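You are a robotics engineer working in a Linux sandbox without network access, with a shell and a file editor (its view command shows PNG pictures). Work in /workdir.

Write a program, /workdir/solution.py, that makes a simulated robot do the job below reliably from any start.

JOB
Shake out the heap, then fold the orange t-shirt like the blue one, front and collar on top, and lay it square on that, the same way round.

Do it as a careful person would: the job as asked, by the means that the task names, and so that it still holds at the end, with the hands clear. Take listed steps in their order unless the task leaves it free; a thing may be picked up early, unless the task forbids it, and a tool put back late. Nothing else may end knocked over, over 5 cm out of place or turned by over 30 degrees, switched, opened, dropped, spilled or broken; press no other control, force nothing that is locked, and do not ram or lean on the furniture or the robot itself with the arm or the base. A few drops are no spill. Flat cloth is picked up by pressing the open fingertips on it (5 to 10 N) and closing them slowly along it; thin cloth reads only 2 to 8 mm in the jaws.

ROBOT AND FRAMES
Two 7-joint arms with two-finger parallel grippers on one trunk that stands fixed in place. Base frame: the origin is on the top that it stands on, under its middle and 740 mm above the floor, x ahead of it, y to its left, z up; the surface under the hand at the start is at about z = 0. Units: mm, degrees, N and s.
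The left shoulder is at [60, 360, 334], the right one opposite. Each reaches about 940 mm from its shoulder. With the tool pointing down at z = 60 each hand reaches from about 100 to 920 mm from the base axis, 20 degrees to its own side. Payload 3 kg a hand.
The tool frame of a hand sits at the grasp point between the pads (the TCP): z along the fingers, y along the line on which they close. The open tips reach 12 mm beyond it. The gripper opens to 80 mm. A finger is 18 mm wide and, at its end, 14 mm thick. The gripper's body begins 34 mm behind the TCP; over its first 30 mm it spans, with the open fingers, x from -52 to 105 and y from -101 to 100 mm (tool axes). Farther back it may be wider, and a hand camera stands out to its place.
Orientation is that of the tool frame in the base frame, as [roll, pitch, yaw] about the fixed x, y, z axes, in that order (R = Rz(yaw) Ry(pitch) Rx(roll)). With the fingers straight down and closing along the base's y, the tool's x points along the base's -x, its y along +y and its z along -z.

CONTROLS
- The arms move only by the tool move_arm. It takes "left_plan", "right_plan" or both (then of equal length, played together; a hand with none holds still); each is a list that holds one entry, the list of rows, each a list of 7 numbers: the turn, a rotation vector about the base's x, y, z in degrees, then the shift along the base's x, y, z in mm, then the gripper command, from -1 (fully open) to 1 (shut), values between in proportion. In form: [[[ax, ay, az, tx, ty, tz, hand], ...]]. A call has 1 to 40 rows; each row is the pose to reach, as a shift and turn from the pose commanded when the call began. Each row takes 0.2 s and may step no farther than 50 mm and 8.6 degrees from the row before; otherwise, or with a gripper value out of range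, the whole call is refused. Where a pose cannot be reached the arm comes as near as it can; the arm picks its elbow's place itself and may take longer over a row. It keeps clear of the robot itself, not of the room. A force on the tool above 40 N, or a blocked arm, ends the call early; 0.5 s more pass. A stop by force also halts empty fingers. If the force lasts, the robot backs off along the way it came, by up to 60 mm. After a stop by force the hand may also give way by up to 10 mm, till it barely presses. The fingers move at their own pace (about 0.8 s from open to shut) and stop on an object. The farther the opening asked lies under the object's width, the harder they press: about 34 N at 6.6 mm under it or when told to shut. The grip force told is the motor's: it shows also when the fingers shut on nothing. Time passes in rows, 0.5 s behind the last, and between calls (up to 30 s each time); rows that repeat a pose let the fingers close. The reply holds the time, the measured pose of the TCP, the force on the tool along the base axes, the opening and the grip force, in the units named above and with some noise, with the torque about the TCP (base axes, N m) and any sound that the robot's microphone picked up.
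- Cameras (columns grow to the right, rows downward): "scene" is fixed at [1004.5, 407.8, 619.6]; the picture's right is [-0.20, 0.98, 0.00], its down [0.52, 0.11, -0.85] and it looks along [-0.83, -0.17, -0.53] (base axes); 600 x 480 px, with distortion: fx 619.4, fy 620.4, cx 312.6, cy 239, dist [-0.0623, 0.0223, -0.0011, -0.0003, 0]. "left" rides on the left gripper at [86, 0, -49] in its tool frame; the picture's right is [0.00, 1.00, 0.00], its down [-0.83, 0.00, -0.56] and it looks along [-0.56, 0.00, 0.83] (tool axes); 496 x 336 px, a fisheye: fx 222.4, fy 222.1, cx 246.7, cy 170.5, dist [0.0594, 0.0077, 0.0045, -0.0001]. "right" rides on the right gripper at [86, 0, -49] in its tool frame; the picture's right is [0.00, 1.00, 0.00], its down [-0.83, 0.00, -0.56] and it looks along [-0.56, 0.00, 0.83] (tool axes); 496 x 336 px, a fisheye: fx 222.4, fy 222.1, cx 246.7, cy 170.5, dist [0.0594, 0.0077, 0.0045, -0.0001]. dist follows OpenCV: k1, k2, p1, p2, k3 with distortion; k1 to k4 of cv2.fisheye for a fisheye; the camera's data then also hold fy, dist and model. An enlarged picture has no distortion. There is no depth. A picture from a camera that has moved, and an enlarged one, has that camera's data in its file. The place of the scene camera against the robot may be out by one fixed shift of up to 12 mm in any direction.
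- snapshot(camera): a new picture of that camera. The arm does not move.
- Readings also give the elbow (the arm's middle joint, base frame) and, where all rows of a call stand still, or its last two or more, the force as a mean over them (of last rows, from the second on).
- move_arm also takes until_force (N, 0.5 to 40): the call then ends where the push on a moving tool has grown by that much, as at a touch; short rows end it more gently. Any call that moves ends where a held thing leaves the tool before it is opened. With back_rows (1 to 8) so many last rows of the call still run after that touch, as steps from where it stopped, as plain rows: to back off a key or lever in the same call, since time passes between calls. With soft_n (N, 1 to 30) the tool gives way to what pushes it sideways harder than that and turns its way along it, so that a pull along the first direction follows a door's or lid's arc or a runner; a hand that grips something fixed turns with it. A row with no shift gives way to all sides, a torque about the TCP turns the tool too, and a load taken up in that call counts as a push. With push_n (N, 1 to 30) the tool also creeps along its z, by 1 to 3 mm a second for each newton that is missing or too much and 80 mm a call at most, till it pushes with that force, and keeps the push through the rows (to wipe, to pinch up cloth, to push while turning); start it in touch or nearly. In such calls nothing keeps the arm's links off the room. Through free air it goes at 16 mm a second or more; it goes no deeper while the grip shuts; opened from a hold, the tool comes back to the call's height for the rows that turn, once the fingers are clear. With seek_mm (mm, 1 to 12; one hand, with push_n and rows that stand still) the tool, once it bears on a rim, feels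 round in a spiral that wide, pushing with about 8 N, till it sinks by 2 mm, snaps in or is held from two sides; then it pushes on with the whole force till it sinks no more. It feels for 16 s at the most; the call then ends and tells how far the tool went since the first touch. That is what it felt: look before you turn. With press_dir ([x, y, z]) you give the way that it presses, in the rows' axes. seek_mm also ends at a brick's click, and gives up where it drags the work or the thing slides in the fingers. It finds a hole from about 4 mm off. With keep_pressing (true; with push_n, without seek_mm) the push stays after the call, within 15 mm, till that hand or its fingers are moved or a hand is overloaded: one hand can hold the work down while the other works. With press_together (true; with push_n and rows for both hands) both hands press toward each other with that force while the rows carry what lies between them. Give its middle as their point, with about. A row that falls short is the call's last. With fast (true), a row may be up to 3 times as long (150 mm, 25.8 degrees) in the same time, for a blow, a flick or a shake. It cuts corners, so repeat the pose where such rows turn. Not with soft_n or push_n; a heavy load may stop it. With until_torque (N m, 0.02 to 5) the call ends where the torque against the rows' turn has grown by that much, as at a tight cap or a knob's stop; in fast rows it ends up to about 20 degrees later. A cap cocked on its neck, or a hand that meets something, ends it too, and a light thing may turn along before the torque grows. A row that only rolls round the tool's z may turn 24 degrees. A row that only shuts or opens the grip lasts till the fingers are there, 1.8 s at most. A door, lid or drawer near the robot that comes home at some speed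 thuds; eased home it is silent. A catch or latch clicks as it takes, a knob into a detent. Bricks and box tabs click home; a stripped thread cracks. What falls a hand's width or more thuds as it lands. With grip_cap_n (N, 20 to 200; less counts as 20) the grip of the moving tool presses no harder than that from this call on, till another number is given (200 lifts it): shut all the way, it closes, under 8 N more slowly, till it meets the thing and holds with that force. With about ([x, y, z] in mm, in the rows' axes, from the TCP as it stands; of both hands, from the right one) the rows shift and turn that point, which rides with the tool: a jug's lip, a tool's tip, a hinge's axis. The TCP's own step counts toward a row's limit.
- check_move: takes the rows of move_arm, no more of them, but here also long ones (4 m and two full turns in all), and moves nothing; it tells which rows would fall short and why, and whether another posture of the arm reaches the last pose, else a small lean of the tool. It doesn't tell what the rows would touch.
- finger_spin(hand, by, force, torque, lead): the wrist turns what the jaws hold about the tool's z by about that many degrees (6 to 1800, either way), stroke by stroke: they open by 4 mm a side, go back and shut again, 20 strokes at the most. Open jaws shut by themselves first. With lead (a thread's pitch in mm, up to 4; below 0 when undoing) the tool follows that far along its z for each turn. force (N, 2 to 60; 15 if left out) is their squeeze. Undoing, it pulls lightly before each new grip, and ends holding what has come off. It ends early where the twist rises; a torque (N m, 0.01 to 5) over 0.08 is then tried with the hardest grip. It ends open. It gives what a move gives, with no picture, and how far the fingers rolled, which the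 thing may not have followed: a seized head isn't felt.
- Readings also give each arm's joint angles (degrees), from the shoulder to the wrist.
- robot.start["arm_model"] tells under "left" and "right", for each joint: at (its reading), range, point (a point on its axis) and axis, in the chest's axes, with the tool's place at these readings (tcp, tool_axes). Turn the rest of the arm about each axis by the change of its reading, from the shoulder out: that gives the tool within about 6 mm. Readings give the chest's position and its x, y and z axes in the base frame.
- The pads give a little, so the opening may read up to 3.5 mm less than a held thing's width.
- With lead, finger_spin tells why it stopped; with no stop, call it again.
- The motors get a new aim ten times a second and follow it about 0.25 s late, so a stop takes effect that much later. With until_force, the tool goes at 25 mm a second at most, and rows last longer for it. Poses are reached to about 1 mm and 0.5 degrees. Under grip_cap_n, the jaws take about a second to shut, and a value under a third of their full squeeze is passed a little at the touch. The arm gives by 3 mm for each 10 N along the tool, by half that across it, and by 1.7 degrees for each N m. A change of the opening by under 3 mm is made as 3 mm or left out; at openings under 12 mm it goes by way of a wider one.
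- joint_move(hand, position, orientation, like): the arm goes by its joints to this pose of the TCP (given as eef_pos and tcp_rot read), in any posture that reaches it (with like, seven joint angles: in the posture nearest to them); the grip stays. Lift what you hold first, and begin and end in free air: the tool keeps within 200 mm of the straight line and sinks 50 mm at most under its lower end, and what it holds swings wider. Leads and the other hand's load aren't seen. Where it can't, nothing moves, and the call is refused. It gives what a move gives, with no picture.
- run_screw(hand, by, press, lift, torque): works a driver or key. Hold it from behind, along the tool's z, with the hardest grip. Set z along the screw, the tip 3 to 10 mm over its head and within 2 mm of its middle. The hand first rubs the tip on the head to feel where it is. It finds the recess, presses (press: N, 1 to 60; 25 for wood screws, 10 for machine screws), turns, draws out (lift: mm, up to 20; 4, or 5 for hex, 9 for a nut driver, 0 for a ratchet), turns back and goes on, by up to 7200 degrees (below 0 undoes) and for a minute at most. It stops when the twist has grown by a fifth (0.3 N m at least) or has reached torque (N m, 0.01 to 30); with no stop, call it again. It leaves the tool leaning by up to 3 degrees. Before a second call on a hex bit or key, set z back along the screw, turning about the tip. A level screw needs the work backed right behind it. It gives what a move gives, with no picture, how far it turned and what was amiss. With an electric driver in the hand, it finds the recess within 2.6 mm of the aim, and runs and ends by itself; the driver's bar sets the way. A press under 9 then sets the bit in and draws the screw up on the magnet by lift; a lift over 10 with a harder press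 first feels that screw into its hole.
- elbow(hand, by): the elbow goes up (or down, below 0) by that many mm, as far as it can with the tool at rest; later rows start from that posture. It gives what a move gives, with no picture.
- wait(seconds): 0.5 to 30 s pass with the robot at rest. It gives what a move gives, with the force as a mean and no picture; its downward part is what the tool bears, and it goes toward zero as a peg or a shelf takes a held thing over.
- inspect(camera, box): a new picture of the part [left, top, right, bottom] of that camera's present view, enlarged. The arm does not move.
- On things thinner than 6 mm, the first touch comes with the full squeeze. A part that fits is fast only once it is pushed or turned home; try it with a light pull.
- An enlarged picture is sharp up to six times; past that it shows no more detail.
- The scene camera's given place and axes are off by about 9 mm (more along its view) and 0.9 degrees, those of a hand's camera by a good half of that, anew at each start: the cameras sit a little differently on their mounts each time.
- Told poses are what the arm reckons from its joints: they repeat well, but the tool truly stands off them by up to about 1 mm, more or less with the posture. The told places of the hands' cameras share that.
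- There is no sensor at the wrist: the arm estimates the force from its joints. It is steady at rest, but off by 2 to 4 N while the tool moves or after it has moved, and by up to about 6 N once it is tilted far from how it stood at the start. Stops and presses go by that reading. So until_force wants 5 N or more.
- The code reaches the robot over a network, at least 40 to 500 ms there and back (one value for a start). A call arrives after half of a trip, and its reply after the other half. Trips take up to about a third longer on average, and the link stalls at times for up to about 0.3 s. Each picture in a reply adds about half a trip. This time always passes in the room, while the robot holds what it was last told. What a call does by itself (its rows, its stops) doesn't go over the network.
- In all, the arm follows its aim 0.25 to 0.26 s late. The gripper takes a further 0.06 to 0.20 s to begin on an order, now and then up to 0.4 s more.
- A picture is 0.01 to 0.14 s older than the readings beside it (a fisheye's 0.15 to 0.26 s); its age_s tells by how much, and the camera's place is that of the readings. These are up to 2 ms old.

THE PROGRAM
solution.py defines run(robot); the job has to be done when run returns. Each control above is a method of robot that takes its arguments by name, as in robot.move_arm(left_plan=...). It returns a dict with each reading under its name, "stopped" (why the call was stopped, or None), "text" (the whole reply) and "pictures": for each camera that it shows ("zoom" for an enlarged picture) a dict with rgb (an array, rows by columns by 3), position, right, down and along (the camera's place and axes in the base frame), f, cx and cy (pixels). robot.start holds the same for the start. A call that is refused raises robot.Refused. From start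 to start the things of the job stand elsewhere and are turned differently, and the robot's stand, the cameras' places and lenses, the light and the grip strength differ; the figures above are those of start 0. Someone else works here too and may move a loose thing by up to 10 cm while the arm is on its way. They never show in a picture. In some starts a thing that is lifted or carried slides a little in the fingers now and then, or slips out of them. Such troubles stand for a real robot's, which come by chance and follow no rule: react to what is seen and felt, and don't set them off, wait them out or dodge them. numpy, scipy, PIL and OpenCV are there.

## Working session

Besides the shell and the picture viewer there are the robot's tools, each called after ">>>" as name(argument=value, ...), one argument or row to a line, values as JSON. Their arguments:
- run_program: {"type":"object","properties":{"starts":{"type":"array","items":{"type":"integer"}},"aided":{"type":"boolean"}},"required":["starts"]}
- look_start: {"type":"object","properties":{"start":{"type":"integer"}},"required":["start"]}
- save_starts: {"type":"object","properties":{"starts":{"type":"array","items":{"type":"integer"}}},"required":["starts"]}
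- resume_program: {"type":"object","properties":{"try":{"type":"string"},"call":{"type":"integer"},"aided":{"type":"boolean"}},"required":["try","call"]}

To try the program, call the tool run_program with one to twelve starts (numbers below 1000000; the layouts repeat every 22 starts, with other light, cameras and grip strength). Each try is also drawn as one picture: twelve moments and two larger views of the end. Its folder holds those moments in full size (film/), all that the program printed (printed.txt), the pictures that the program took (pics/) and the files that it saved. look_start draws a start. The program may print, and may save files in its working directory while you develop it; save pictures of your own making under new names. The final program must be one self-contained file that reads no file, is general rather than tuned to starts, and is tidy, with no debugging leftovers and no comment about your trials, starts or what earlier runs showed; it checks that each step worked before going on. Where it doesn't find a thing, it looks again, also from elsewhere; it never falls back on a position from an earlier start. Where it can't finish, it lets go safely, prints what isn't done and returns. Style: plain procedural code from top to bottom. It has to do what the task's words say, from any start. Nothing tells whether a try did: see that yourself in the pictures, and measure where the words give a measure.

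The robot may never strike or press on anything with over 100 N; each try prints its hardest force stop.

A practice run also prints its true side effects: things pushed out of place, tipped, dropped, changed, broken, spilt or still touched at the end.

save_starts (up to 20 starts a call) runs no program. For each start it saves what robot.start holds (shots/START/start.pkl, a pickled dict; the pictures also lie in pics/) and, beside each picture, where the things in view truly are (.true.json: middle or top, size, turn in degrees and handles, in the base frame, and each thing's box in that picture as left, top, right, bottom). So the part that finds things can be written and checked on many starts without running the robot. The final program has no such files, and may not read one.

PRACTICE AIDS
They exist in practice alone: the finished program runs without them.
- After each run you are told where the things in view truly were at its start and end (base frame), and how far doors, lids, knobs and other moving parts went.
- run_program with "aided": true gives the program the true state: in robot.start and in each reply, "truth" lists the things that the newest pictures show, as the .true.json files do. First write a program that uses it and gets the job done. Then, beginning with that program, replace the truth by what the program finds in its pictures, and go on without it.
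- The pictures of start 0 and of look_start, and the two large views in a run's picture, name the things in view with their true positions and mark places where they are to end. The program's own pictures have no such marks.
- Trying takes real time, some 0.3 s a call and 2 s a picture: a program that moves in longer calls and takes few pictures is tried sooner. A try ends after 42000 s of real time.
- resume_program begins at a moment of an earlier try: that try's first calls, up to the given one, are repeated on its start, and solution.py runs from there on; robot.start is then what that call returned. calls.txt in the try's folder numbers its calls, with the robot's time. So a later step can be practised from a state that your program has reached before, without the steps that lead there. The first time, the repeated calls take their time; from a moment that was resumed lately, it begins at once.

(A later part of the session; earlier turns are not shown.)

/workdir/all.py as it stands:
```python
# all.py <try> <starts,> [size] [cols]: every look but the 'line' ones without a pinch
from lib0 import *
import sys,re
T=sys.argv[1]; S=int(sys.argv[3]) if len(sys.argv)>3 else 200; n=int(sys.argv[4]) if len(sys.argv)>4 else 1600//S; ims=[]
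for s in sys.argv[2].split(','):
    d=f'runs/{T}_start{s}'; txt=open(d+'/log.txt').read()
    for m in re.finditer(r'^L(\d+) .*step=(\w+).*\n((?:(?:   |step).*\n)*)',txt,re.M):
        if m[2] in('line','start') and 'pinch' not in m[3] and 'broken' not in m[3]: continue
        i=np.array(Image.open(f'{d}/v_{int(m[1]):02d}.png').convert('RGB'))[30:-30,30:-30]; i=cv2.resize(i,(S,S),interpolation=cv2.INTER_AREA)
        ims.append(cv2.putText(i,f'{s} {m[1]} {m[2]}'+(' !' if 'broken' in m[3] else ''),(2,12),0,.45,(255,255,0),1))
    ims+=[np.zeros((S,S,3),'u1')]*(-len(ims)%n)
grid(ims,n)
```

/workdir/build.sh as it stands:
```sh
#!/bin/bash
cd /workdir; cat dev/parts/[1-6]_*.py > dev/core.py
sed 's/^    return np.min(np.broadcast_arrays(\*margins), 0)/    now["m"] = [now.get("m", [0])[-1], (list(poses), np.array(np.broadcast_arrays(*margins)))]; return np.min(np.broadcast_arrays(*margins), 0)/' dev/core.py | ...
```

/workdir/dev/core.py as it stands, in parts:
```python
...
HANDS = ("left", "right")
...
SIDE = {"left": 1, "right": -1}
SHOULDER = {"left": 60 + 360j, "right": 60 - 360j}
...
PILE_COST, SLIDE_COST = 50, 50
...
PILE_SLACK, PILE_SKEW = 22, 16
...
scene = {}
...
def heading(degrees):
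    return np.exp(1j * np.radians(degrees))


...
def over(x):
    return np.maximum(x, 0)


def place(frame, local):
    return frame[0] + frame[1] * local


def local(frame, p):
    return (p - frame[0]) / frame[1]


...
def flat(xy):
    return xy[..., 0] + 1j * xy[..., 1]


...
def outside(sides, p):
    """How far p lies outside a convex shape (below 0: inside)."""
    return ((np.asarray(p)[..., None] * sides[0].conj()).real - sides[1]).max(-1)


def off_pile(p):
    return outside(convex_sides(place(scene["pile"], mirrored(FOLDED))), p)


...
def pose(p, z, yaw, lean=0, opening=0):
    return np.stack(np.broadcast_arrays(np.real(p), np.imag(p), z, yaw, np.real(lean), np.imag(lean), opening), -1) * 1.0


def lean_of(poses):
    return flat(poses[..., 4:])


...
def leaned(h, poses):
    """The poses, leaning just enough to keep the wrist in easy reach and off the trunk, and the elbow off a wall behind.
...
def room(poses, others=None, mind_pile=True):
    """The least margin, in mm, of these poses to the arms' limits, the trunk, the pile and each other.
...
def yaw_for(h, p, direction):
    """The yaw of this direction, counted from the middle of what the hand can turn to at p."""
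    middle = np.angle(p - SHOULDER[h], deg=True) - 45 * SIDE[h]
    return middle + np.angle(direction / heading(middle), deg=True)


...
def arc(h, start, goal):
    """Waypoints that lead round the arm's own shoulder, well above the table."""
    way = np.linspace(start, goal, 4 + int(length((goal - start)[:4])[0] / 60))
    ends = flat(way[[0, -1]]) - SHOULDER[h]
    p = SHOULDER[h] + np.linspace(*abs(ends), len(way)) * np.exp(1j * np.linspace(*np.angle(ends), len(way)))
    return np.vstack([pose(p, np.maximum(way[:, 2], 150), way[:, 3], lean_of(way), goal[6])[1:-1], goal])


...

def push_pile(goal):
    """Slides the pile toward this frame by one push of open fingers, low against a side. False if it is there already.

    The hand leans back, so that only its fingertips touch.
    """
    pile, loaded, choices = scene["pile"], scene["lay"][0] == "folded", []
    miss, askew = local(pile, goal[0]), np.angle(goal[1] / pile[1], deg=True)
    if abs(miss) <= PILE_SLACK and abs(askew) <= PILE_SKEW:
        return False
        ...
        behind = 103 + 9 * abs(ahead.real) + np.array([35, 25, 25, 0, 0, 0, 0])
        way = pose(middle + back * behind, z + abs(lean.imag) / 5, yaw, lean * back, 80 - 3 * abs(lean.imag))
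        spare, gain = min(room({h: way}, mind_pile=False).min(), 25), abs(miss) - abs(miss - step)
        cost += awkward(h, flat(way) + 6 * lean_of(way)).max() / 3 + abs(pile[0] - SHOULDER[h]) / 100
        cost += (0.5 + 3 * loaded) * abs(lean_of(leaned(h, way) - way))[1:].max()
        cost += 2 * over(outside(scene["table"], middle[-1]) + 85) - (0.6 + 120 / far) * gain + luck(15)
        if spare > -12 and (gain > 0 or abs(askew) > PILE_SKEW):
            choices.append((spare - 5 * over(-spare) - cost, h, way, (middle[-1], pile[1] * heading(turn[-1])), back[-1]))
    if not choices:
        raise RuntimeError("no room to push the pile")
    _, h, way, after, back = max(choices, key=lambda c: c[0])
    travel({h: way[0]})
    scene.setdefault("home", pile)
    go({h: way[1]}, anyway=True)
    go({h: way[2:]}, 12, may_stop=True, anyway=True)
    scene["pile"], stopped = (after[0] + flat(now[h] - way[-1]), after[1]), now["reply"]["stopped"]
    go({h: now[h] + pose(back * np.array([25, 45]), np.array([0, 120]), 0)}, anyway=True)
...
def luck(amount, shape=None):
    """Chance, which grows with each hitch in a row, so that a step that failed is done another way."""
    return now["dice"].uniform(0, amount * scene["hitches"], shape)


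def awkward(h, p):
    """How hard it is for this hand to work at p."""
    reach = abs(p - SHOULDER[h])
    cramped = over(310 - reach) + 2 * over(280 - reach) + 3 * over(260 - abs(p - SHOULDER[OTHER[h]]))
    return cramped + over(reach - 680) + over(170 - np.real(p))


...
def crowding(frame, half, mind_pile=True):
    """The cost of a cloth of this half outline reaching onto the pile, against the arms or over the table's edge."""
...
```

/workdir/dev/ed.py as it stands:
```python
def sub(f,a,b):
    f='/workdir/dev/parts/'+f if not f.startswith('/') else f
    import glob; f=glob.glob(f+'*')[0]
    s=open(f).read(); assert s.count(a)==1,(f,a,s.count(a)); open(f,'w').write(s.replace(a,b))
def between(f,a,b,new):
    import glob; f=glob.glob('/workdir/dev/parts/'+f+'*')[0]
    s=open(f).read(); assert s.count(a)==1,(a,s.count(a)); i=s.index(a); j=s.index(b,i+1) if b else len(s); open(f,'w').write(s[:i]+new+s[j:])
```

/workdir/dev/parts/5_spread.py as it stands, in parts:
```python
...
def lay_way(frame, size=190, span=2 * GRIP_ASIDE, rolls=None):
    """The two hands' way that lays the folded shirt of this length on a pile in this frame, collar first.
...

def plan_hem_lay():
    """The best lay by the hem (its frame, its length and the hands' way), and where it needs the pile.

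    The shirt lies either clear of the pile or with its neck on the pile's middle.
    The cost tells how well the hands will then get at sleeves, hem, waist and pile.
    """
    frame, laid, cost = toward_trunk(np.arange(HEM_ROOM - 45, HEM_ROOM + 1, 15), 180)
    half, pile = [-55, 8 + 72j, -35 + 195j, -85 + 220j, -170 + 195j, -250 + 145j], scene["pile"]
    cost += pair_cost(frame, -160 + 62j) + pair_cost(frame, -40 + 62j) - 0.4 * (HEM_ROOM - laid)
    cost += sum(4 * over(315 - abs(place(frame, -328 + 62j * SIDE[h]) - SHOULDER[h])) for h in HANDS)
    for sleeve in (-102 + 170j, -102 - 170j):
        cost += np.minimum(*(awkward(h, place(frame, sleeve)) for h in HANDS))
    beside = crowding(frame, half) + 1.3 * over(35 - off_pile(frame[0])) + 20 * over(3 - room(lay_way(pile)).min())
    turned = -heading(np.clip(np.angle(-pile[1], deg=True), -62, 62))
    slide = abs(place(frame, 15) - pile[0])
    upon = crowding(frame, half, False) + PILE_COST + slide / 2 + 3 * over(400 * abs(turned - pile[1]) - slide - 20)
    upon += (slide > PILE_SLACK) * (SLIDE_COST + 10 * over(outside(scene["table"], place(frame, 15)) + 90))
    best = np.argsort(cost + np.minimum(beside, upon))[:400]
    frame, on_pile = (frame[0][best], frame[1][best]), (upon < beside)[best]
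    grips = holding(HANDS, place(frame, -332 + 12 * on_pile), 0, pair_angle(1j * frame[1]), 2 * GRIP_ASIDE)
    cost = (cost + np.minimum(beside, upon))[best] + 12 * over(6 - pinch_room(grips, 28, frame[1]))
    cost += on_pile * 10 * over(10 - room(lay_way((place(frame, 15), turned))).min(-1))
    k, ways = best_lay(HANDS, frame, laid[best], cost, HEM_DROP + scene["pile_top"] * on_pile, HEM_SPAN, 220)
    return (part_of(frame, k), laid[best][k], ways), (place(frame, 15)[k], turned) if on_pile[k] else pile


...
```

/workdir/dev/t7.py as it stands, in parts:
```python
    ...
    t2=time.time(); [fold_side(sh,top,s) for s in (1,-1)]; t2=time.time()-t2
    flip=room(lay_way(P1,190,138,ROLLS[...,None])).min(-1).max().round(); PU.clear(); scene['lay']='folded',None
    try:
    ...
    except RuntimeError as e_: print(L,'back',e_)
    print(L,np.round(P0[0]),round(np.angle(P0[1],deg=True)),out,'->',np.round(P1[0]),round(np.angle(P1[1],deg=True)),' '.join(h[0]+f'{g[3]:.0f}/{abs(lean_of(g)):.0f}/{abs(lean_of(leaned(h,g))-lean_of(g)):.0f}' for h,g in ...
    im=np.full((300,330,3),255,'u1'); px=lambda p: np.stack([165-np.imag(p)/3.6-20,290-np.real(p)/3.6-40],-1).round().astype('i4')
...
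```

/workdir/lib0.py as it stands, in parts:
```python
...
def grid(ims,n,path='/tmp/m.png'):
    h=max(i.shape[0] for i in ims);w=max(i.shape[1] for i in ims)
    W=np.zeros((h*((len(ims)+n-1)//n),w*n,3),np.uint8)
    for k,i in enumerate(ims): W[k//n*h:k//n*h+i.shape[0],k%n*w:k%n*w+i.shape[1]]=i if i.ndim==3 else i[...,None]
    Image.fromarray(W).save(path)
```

```bash
cd /workdir && cat > /tmp/e.py <<'E'
exec(open('/workdir/dev/ed.py').read())
between('4_','def push_pile(goal):','    if not choices:','''def pushing_left(pile, goal):
    """About how far the pile has yet to be pushed, square to its sides, to get from this frame to that."""
    miss = local(pile, goal[0])
    return abs(miss.real) + abs(miss.imag) + 5 * over(abs(np.angle(goal[1] / pile[1], deg=True)) - 10)


def push_pile(goal):
    """Slides the pile toward this frame by one push of open fingers, low against a side. False if it is there already.

    The hand leans back, so that only its fingertips touch, and steers the pile along an arc.
    """
    pile, loaded, choices = scene["pile"], scene["lay"][0] == "folded", []
    miss, askew = local(pile, goal[0]), np.angle(goal[1] / pile[1], deg=True)
    if abs(miss) <= PILE_SLACK and abs(askew) <= PILE_SKEW:
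        return False
    share, z = np.r_[0, 0, 0, np.linspace(0, 1, 4)], np.array([140, 40, 20, 20, 20, 20, 20])
    postures = (1, 22, 0), (1, 34, 5), (1, 46 + 9j, 50), (1, 46 - 9j, 50), (-1, 14, 10 + 30 * loaded)
    for ahead, steer, h, (facing, lean, cost) in itertools.product(1j ** np.arange(4), (0, -10, 10), HANDS, postures):
        far = max((miss / ahead).real / np.ceil(abs(miss) / 210 + 0.01), min(4 * (abs(askew) - 10), 80), 25)
        turn = share * np.clip(askew + steer, -far / 5, far / 5)
        middle, back = place(pile, ahead * far * share * heading(turn / 2)), -ahead * pile[1] * heading(turn)
        after = middle[-1], pile[1] * heading(turn[-1])
        gain = pushing_left(pile, goal) - pushing_left(after, goal)
        if gain <= 0 and abs(askew) <= PILE_SKEW:
            continue
        yaw = yaw_for(h, pile[0] + 120 * back[0], facing * back[0]) + turn
        behind = 103 + 9 * abs(ahead.real) + np.array([35, 25, 25, 0, 0, 0, 0])
        way = pose(middle + back * behind, z + abs(lean.imag) / 2, yaw, lean * back, 80 - 3 * abs(lean.imag))
        spare = min(room({h: way}, mind_pile=False).min(), 25)
        cost += awkward(h, flat(way) + 6 * lean_of(way)).max() / 3 + abs(pile[0] - SHOULDER[h]) / 100 + abs(steer)
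        cost += (0.5 + 3 * loaded) * abs(lean_of(leaned(h, way) - way))[1:].max()
        cost += 2 * over(outside(scene["table"], middle[-1]) + 85) - (0.6 + 120 / far) * gain + luck(15)
        if spare > -12:
            choices.append((spare - 5 * over(-spare) - cost, h, way, after, back[-1]))
''')
sub('5_','''    beside = crowding(frame, half) + 1.3 * over(35 - off_pile(frame[0])) + 20 * over(3 - room(lay_way(pile)).min())
    turned = -heading(np.clip(np.angle(-pile[1], deg=True), -62, 62))
    slide = abs(place(frame, 15) - pile[0])
    upon = crowding(frame, half, False) + PILE_COST + slide / 2 + 3 * over(400 * abs(turned - pile[1]) - slide - 20)
''','''    beside = crowding(frame, half) + 1.3 * over(35 - off_pile(frame[0])) + remoteness(pile[0])
    beside += 20 * over(3 - room(lay_way(pile)).min())
    turned = -heading(np.clip(np.angle(-pile[1], deg=True), -40, 40))
    slide = abs(place(frame, 15) - pile[0])
    upon = crowding(frame, half, False) + PILE_COST + remoteness(place(frame, 15))
    upon += slide / 2 + 3 * over(300 * abs(turned - pile[1]) - slide - 80)
''')
sub('5_','def plan_hem_lay():','''def remoteness(p):
    """How hard it is for the farther hand to reach across a pile at p."""
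    return 1.5 * over(np.maximum(*(abs(p - s) for s in SHOULDER.values())) - 700)


def plan_hem_lay():''')
E
python /tmp/e.py && ./build.sh && sed -i "s/,'neck',np.round(fr\[0\])/,'home',np.round(scene['pile'][0]-P0[0]),round(np.angle(scene['pile'][1]\/P0[1],deg=True)),'neck',np.round(fr[0])/; s/flip=room(lay_way(P1,190,138,ROLLS\[...,None\])).min(-1).max().round()/flip=room(lay_way(P1,190,138,ROLLS[...,None])).min(-1)[6:19:6].round()/" dev/t7.py && python dev/t7.py 2>&1 | cut -c1-250
```

```text
1483 dev/core.py
0 (534-1j) -134  -> (534-1j) -134  home 0j 0 neck (540+0j) 0 370 cost 110 ON hem 22.0 22.0 22.0 waist 49 flip [-21.   4.  23.] l-180/12r0/0:27 r180/12l0/0:27 0.5s 0.2s
1 (186-559j) 148 r-122/47/0 r-132/47/10 r-120/47/8 l-210/22/0 -> (492-277j) 150 r60/22/0 r48/22/0 r48/22/0 r-42/22/0 home (-0+0j) -10 neck (481-266j) -45 355 cost 433 ON hem 6.0 6.0 8.0 waist 29 flip [-15.   6.  21.] r135/0l-45/0:11 r-45/20l-45/0:15 
2 (313-495j) 133 r-137/22/6 r60/14/2 -> (529-175j) 150 l60/34/0 r53/22/0 home (-6+4j) 10 neck (512+201j) 38 355 cost 96  hem 9.0 10.0 12.0 waist 35 flip [-10.  14.  30.] l38/20r38/0:22 l-142/0r38/0:21 0.5s 0.2s
3 (393+16j) -119 r61/14/2 r-38/14/0 -> (480-0j) -130 r-40/22/0 l61/22/0 home (6-3j) 0 neck (480+0j) 0 370 cost 476 ON hem 4.0 11.0 17.0 waist 49 flip [-24.   1.  20.] l0/20r0/0:16 r0/20l0/0:11 0.4s 0.2s
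4 (626+109j) -140  -> (626+109j) -140  home 0j 0 neck (601+89j) 15 400 cost 102 ON hem 22.0 27.0 27.0 waist 49 flip [-1. 22. 38.] l-165/12r15/0:27 l-165/12r15/0:27 0.4s 0.2s
5 (513-10j) -142  -> (513-10j) -142  home 0j 0 neck (510+0j) 0 400 cost 125 ON hem 17.0 22.0 22.0 waist 49 flip [-4. 19. 37.] l0/20r0/0:25 r0/20l0/0:25 0.4s 0.1s
6 (512-5j) -124 l-124/22/0 -> (527+15j) -129 l51/22/0 home (-0+0j) 0 neck (525+15j) 0 355 cost 117 ON hem 18.0 20.0 22.0 waist 49 flip [-28.  -2.  18.] l-180/12r0/0:21 r180/12l0/0:23 0.4s 0.1s
7 (431+0j) -137 r43/14/0 l-140/22/0 -> (527+83j) -140 l40/22/0 home (1-1j) 0 neck (527+81j) 15 370 cost 114 ON hem 22.0 22.0 22.0 waist 49 flip [ 2. 28. 48.] l15/20r15/0:24 l-165/12r15/0:27 0.5s 0.2s
8 (543+169j) -129  -> (543+169j) -129  home 0j 0 neck (513+151j) 23 355 cost 193 ON hem 8.0 8.0 12.0 waist 35 flip [-6. 18. 36.] l22/20r22/0:25 l-158/12r22/0:27 0.5s 0.2s
9 (420+41j) -153 l-153/22/2 -> (534+99j) -153 l27/22/0 home -0j 0 neck (497+96j) 15 370 cost 246 ON hem 7.0 10.0 14.0 waist 35 flip [-7. 18. 36.] l15/20r15/0:18 r15/20l-165/0:27 0.5s 0.3s
10 (581+296j) -96 l84/22/0 -> (510+133j) -131 l-131/22/0 home (-1-9j) -2 neck (547-244j) -38 400 cost 85  hem 19.0 21.0 23.0 waist 38 flip [-2. 21. 39.] r142/0l-38/0:16 r142/0l-38/0:20 0.5s 0.1s
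11 (602+98j) -129  -> (602+98j) -129  home 0j 0 neck (586+89j) 15 400 cost 82 ON hem 22.0 23.0 27.0 waist 49 flip [-21.   4.  23.] l-165/12r15/0:27 l-165/12r15/0:27 0.5s 0.2s
12 (415+56j) -127 l-127/22/0 -> (510+140j) -150 l30/22/0 home (2+2j) 0 neck (498+136j) 23 355 cost 148 ON hem 9.0 12.0 13.0 waist 33 flip [-7. 18. 36.] l22/20r22/0:19 l-158/12r22/0:27 0.5s 0.2s
14 (488-22j) -135 l-135/22/0 -> (550+35j) -140 l40/22/0 home 0j 0 neck (555+30j) 0 385 cost 101 ON hem 18.0 22.0 22.0 waist 49 flip [-4. 19. 38.] l-180/12r0/0:27 r180/12l0/0:27 0.5s 0.2s
15 (463+74j) -138 l-138/22/0 -> (520+132j) -130 l50/22/0 home 0j 0 neck (498+136j) 23 355 cost 150 ON hem 9.0 12.0 13.0 waist 33 flip [-7. 17. 36.] l22/20r22/0:19 l-158/12r22/0:27 0.5s 0.2s
17 (365-537j) 136 r-134/22/0 r-30/22/0 r-114/22/0 -> (486-273j) 166 r76/22/0 r56/22/0 home (-18+12j) 10 neck (576+95j) 30 400 cost 118  hem 11.0 10.0 10.0 waist 49 flip [-15.   9.  27.] l-150/0r30/0:27 l-150/0r30/0:18 0.5s 0.1s
19 (525-6j) -131  -> (525-6j) -131  home 0j 0 neck (525+0j) 0 355 cost 117 ON hem 22.0 22.0 22.0 waist 49 flip [-27.  -1.  19.] l-180/12r0/0:21 r180/12l0/0:21 0.5s 0.2s
```

```bash
cd /workdir && tail -32 runs/069_start1290/log.txt | grep -v -E "widths|blue at|  pile" | cut -c1-170; python all.py 069 1290 190
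```

```text
   laid tips (410,0)@0 150 span 355 off pile 60 t=378 c=169 l[260, 128, 155, -90, 4, -1] op 4.6 r[260, -128, 155, 90, 4, 1] op 3.3
L15 t=379 c=172 real=5226 step=held area 17 print 0 [[[-41, -69, 2], [-154, -131, 133], [-29, 47, 2], [-146, 160, 20], [-153, 126, 113], [-134, 24, 51]]]
   fit 70 0.37 (381,72)@6
   pinch t=393 c=178 r[371, -39, 15, 135, 0, 0] op 3.8 [z15.9 F1 [z15.3 F1
   laid tips (410,0)@0 150 span 318 off pile 60 t=401 c=181 l[260, 128, 155, -90, 4, -1] op 4.5 r[260, -128, 155, 90, 4, 1] op 3.6
L16 t=402 c=184 real=5574 step=held area 10 print 0 [[[-156, -148, 132], [-73, -136, 2], [-134, -99, 79], [-142, 125, 10], [-147, 117, 110], [-143, -5, 68]]]
   fit 70 0.42 (383,-129)@15
   pinch t=416 c=190 r[354, -97, 15, 135, 0, 0] op 3.6 [z16.1 F3 [z16.1 F2
   laid tips (410,0)@0 150 span 332 off pile 60 t=425 c=193 l[260, 128, 155, -90, 4, -1] op 4.5 r[260, -128, 155, 90, 4, 1] op 3.4
L17 t=426 c=196 real=5991 step=held area 7 print 0 [[[-123, -112, 2], [-150, -142, 122], [-176, -75, 14], [-139, 115, 10], [-127, 114, 125], [-143, 10, 62]]]
   fit 70 0.35 (300,103)@18
   pinch t=440 c=202 l[300, 63, 22, -90, 0, 0] op 5.0 [z22.8 F5 STOP [z22.8 F5
   laid tips (410,0)@0 150 span 279 off pile 60 t=449 c=205 l[260, 128, 155, -90, 4, -1] op 4.6 r[260, -128, 155, 90, 4, 1] op 3.4
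L18 t=450 c=208 real=6476 step=held area 11 print 0 [[[-138, -29, 14], [-148, -134, 121], [-187, 113, 12], [-113, 140, 98], [-162, 187, 121], [-151, 63, 86]]]
   fit 70 0.57 (331,46)@-10
   laid line (277,-49)@-112 270 span 0 off pile 203 t=468 c=214 l[380, 200, 150, -112, 0, 0] op 4.6
L19 t=472 c=217 real=6926 step=line mid (361,117) area 21 print 0 whole False held ['left']
   pinch t=489 c=224 l[349, 30, 15, -90, 0, 0] op 4.2 [z16.3 F3 [z16.2 F3
   laid line (277,-49)@-112 270 span 0 off pile 203 t=499 c=227 l[380, 200, 150, -112, 0, 0] op 4.0
L20 t=504 c=230 real=7320 step=line mid (355,111) area 22 print 0 whole False held ['left']
   pinch t=521 c=237 l[326, 40, 18, -90, 0, 0] op 6.5 [z19.7 F5 STOP [z19.5 F6
   laid line (277,-49)@-112 270 span 0 off pile 203 t=532 c=240 l[380, 200, 150, -112, 0, 0] op 6.1
L21 t=537 c=243 real=7791 step=line mid (365,138) area 16 print 638 whole False held ['left']
   pinch t=561 c=250 l[337, 86, 16, -90, 0, 0] op 4.5 [z16.8 F5 [z16.9 F4
   laid line (277,-49)@-112 270 span 0 off pile 203 t=571 c=253 l[380, 200, 150, -112, 0, 0] op 4.2
L22 t=575 c=256 real=8363 step=line mid (351,103) area 26 print 1781 whole False held ['left']
   pinch t=593 c=263 l[285, 36, 16, -105, 0, 0] op 4.2 [z17.3 F4 [z17.1 F4
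   laid line (277,-49)@-112 270 span 0 off pile 203 t=602 c=266 l[380, 200, 150, -112, 0, 0] op 4.0
L23 t=607 c=269 real=8655 step=line mid (331,107) area 29 print 0 whole False held ['left']
   pinch t=624 c=276 l[255, 27, 15, -90, 0, 0] op 4.5 [z16.2 F4 [z16.0 F5
time limit
end t=624 c=276 real=8759
```

View /tmp/m.png

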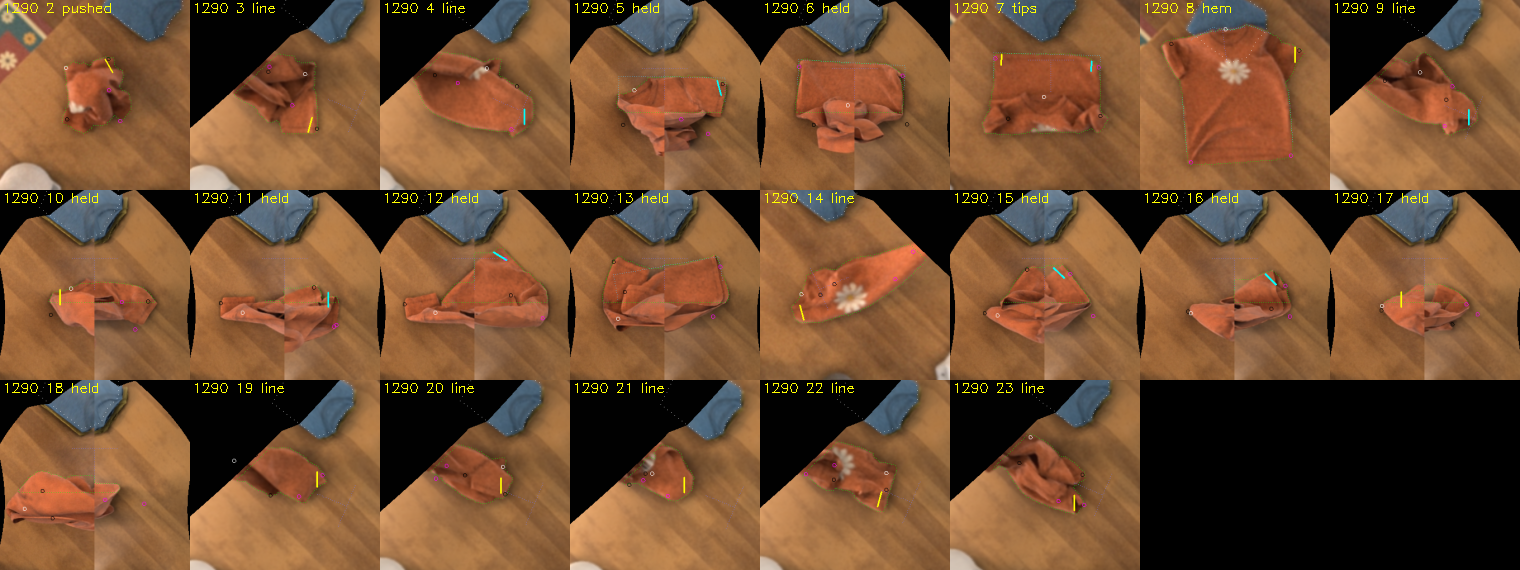

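```bash
cd /workdir && cat > /tmp/e.py <<'E'
exec(open('/workdir/dev/ed.py').read())
between('5_','def remoteness(p):','def plan_hem_lay','''def remoteness(pile):
    """How hard it is for the hands to reach the far end of a pile in this frame."""
    return sum(1.5 * over(abs(place(pile, -75 - 70j * SIDE[h]) - SHOULDER[h]) - 795) for h in HANDS)


''')
sub('5_','remoteness(pile[0])','remoteness(pile)')
sub('5_','remoteness(place(frame, 15))','remoteness((place(frame, 15), turned))')
E
python /tmp/e.py && ./build.sh && python dev/t7.py 2>&1 | cut -c1-210; python dev/t24.py 1 1 2>&1 | cut -c1-150
```

```text
1483 dev/core.py
0 (534-1j) -134  -> (534-1j) -134  home 0j 0 neck (540+0j) 0 370 cost 110 ON hem 22.0 22.0 22.0 waist 49 flip [-21.   4.  23.] l-180/12r0/0:27 r180/12l0/0:27 0.5s 0.1s
1 (186-559j) 148 r-122/47/0 r-132/47/10 r-120/47/8 l-210/22/0 -> (492-277j) 150 r60/22/0 r48/22/0 r48/22/0 r-42/22/0 home (-0+0j) -10 neck (481-266j) -45 355 cost 354 ON hem 6.0 6.0 8.0 waist 29 flip [-15.   6.
2 (313-495j) 133 r-137/22/6 r60/14/2 -> (537-195j) 140 r50/22/0 r53/22/0 home (-4+3j) 10 neck (522+162j) 30 355 cost 67  hem 22.0 22.0 22.0 waist 40 flip [-4. 19. 36.] l30/20r30/0:21 l-150/0r30/0:17 0.4s 0.2s
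3 (393+16j) -119 r61/14/2 r-38/14/0 -> (480-0j) -130 r-40/22/0 l61/22/0 home (6-3j) 0 neck (480+0j) 0 370 cost 476 ON hem 4.0 11.0 17.0 waist 49 flip [-24.   1.  20.] l0/20r0/0:16 r0/20l0/0:11 0.5s 0.3s
4 (626+109j) -140  -> (626+109j) -140  home 0j 0 neck (601+89j) 15 400 cost 77 ON hem 22.0 27.0 27.0 waist 49 flip [-1. 22. 38.] l-165/12r15/0:27 l-165/12r15/0:27 0.5s 0.2s
5 (513-10j) -142  -> (513-10j) -142  home 0j 0 neck (510+0j) 0 400 cost 125 ON hem 17.0 22.0 22.0 waist 49 flip [-4. 19. 37.] l0/20r0/0:25 r0/20l0/0:25 0.4s 0.2s
6 (512-5j) -124 l-124/22/0 -> (527+15j) -129 l51/22/0 home (-0+0j) 0 neck (525+15j) 0 355 cost 117 ON hem 18.0 20.0 22.0 waist 49 flip [-28.  -2.  18.] l-180/12r0/0:21 r180/12l0/0:23 0.5s 0.2s
7 (431+0j) -137 r43/14/0 l-140/22/0 -> (527+83j) -140 l40/22/0 home (1-1j) 0 neck (527+81j) 15 370 cost 114 ON hem 22.0 22.0 22.0 waist 49 flip [ 2. 28. 48.] l15/20r15/0:24 l-165/12r15/0:27 0.5s 0.2s
8 (543+169j) -129 l-39/22/0 -> (523+188j) -135 r135/22/0 home (-0+0j) 0 neck (507+177j) 30 355 cost 125 ON hem 22.0 17.0 23.0 waist 34 flip [ 1. 25. 40.] l30/20r30/0:24 l-150/12r30/0:27 0.5s 0.3s
9 (420+41j) -153 l-153/22/2 -> (534+99j) -153 l27/22/0 home -0j 0 neck (497+96j) 15 370 cost 246 ON hem 7.0 10.0 14.0 waist 35 flip [-7. 18. 36.] l15/20r15/0:18 r15/20l-165/0:27 0.5s 0.3s
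10 (581+296j) -96 l84/22/0 -> (521+146j) -128 l-128/22/0 home (-1-7j) -1 neck (550-234j) -38 385 cost 75  hem 15.0 18.0 20.0 waist 40 flip [-9. 15. 34.] r142/0l-38/0:17 r142/0l-38/0:21 0.5s 0.1s
11 (602+98j) -129  -> (602+98j) -129  home 0j 0 neck (586+89j) 15 400 cost 75 ON hem 22.0 23.0 27.0 waist 49 flip [-21.   4.  23.] l-165/12r15/0:27 l-165/12r15/0:27 0.5s 0.2s
12 (415+56j) -127 l-127/22/0 -> (510+140j) -150 l30/22/0 home (2+2j) 0 neck (498+136j) 23 355 cost 148 ON hem 9.0 12.0 13.0 waist 33 flip [-7. 18. 36.] l22/20r22/0:19 l-158/12r22/0:27 0.5s 0.2s
14 (488-22j) -135 l-135/22/0 -> (550+35j) -140 l40/22/0 home 0j 0 neck (555+30j) 0 385 cost 101 ON hem 18.0 22.0 22.0 waist 49 flip [-4. 19. 38.] l-180/12r0/0:27 r180/12l0/0:27 0.4s 0.1s
15 (463+74j) -138 l-138/22/0 -> (544+158j) -130 l50/22/0 home 0j 0 neck (513+151j) 23 355 cost 188 ON hem 8.0 8.0 12.0 waist 35 flip [-6. 18. 36.] l22/20r22/0:25 l-158/12r22/0:27 0.4s 0.2s
17 (365-537j) 136 r-134/22/0 r-120/34/0 -> (561-210j) 160 r70/22/0 r56/22/0 home (3-2j) 10 neck (537+147j) 30 355 cost 51  hem 20.0 18.0 17.0 waist 49 flip [-16.   6.  22.] l-150/12r30/0:23 l-150/0r30/0:17 0.5s
19 (525-6j) -131  -> (525-6j) -131  home 0j 0 neck (525+0j) 0 355 cost 117 ON hem 22.0 22.0 22.0 waist 49 flip [-27.  -1.  19.] l-180/12r0/0:21 r180/12l0/0:21 0.5s 0.2s
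   jm right [-74.   8. -15. 141.  18.  77.  21.] 0 33
       [ 118. -667.   44. -122.  -17.  -44.   53.] [-69.  24. -18. 140.  26.  65.  12.] [  0. -33.   6.]
       [ 238. -475.   24. -132.  -24.  -40.   53.] [-35.  17. -18. 166.  71.  51.   7.] [ 0. -8.  3.]
       [ 208. -508.  144. -132.  -16.  -42.   53.] [-57. -15. -12. 170.  30.  64.  42.] [ 0. -4. 16.]
1 pile (307-399j) 138 goal (492-277j)
   jm right [-65. -15.  -0. 170.  32.  65.  43.] 0 4
       [ 222. -494.   44. -132.  -22.  -41.   53.] [-55.  10.  -6. 167.  56.  49.  16.] [ 0. -5. 16.]
       [ 319. -401.   24. -120.  -15.  -44.   53.] [-25.  17.  -4. 162.  79.  48.  12.] [ 0. -8.  4.]
       [ 297. -440.  144. -120.   -9.  -45.   53.] [-39. -13.  -3. 168.  44.  61.  43.] [ 0. -6. 14.]
1 pile (371-312j) 150 goal (492-277j)
   jm right [-39. -13.   0. 168.  45.  61.  45.] 0 6
       [ 307. -423.   44. -120.  -15.  -44.   53.] [-34.  12.  -1. 164.  70.  48.  16.] [ 0. -7. 13.]
       [ 365. -322.   24. -120.  -15.  -44.   53.] [-22.  18.  12. 160.  96.  43.  14.] [  0. -11.   3.]
       [ 342. -361.  144. -120.   -1.  -44.   53.] [-27. -12.   6. 167.  53.  57.  56.] [ 0. -7. 18.]
1 pile (416-233j) 150 goal (492-277j)
   jm left [  66.   17.   -1.  132.  -45.   17. -104.] 0 42
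       [ 298. -165.   40. -210.  -19.   11.   80.] [ 57.  33.   5. 123. -71.  15. -81.] [  0. -44.   9.]
       [ 395. -221.   20. -210.  -19.   11.   80.] [ 46.  46.  12. 104. -63.  20. -99.] [  0. -48.   4.]
       [ 356. -198.  140. -210.  -19.   11.   80.] [  44.   26.   18.  119.  -50.   24. -107.] [  0. -51.   6.]
1 pile (492-277j) 150 goal (492-277j)
BACK
   jm right [ 29.  24.  -3. 114. -12.  61. -27.] 0 60
       [ 556. -166.   40.   60.   11.   19.   80.] [ 27.  34.  -2. 115. -15.  50. -24.] [  0. -59.   4.]
       [ 444. -361.   20.   48.   15.   16.   80.] [ -1.  22.   3. 144. -31.  34. -16.] [  0. -30.   2.]
       [ 474. -327.  140.   48.   15.   16.   80.] [  1.   6.   8. 141. -18.  52. -25.] [  0. -32.   6.]
1 pile (375-437j) 138 goal (186-559j)
   jm right [ 10.   5.  -2. 143. -18.  51. -26.] 0 31
       [ 461. -342.   40.   48.   15.   16.   80.] [  6.  20.  -0. 142. -24.  37. -20.] [  0. -31.   5.]
       [ 371. -441.   20.   48.   15.   16.   80.] [-31.  18.  16. 155. -54.  30. -10.] [  0. -19.   3.]
       [ 401. -408.  140.   48.   15.   16.   80.] [-20.  -5.  18. 156. -21.  45. -33.] [  0. -18.  11.]
1 pile (302-517j) 138 goal (186-559j)
   jm right [ -3.  -6.  -1. 157. -24.  46. -32.] 0 17
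       [ 388. -422.   40.   48.   15.   16.   80.] [-10.  13.   2. 155. -39.  30. -19.] [  0. -17.   7.]
       [ 298. -521.   20.   48.   15.   16.   80.] [-49.  15.  14. 161. -74.  26. -10.] [  0. -13.   4.]
       [ 329. -488.  140.   48.   15.   16.   80.] [-25. -15.   7. 167. -29.  40. -42.] [ 0. -7. 17.]
1 pile (229-598j) 138 goal (186-559j)
   jm right [-48.  11.  -2. 133.  -3.  58.  -5.] 0 41
       [ 331. -690.   40.  -42.   16.  -15.   80.] [-47.  24.  -2. 135.  -3.  44.  -5.] [  0. -39.   5.]
       [ 269. -634.   20.  -42.   16.  -15.   80.] [-49.  19.  -3. 149.  -5.  33.  -5.] [  0. -25.   2.]
       [ 303. -664.  140.  -42.   16.  -15.   80.] [-48.   4.  -2. 143.  -4.  55.  -6.] [  0. -29.   6.]
1 pile (186-559j) 138 goal (186-559j)
```

```bash
cd /workdir && python - <<'E'
import glob,cv2
from lib0 import grid
IM=[]
for f in sorted(glob.glob('runs/06[789]_start*/x_*done.png')):
    im=cv2.imread(f)[...,::-1]; h,w=im.shape[:2]; im=cv2.resize(im[int(h*.15):int(h*.8)],(320,int(320*.65*h/w)),interpolation=cv2.INTER_AREA)
    im=cv2.resize(im,(320,200)); IM.append(cv2.putText(im.copy(),f[14:18],(3,14),0,.5,(255,255,255),1))
grid(IM,5)
E
```

```text
(no output)
```

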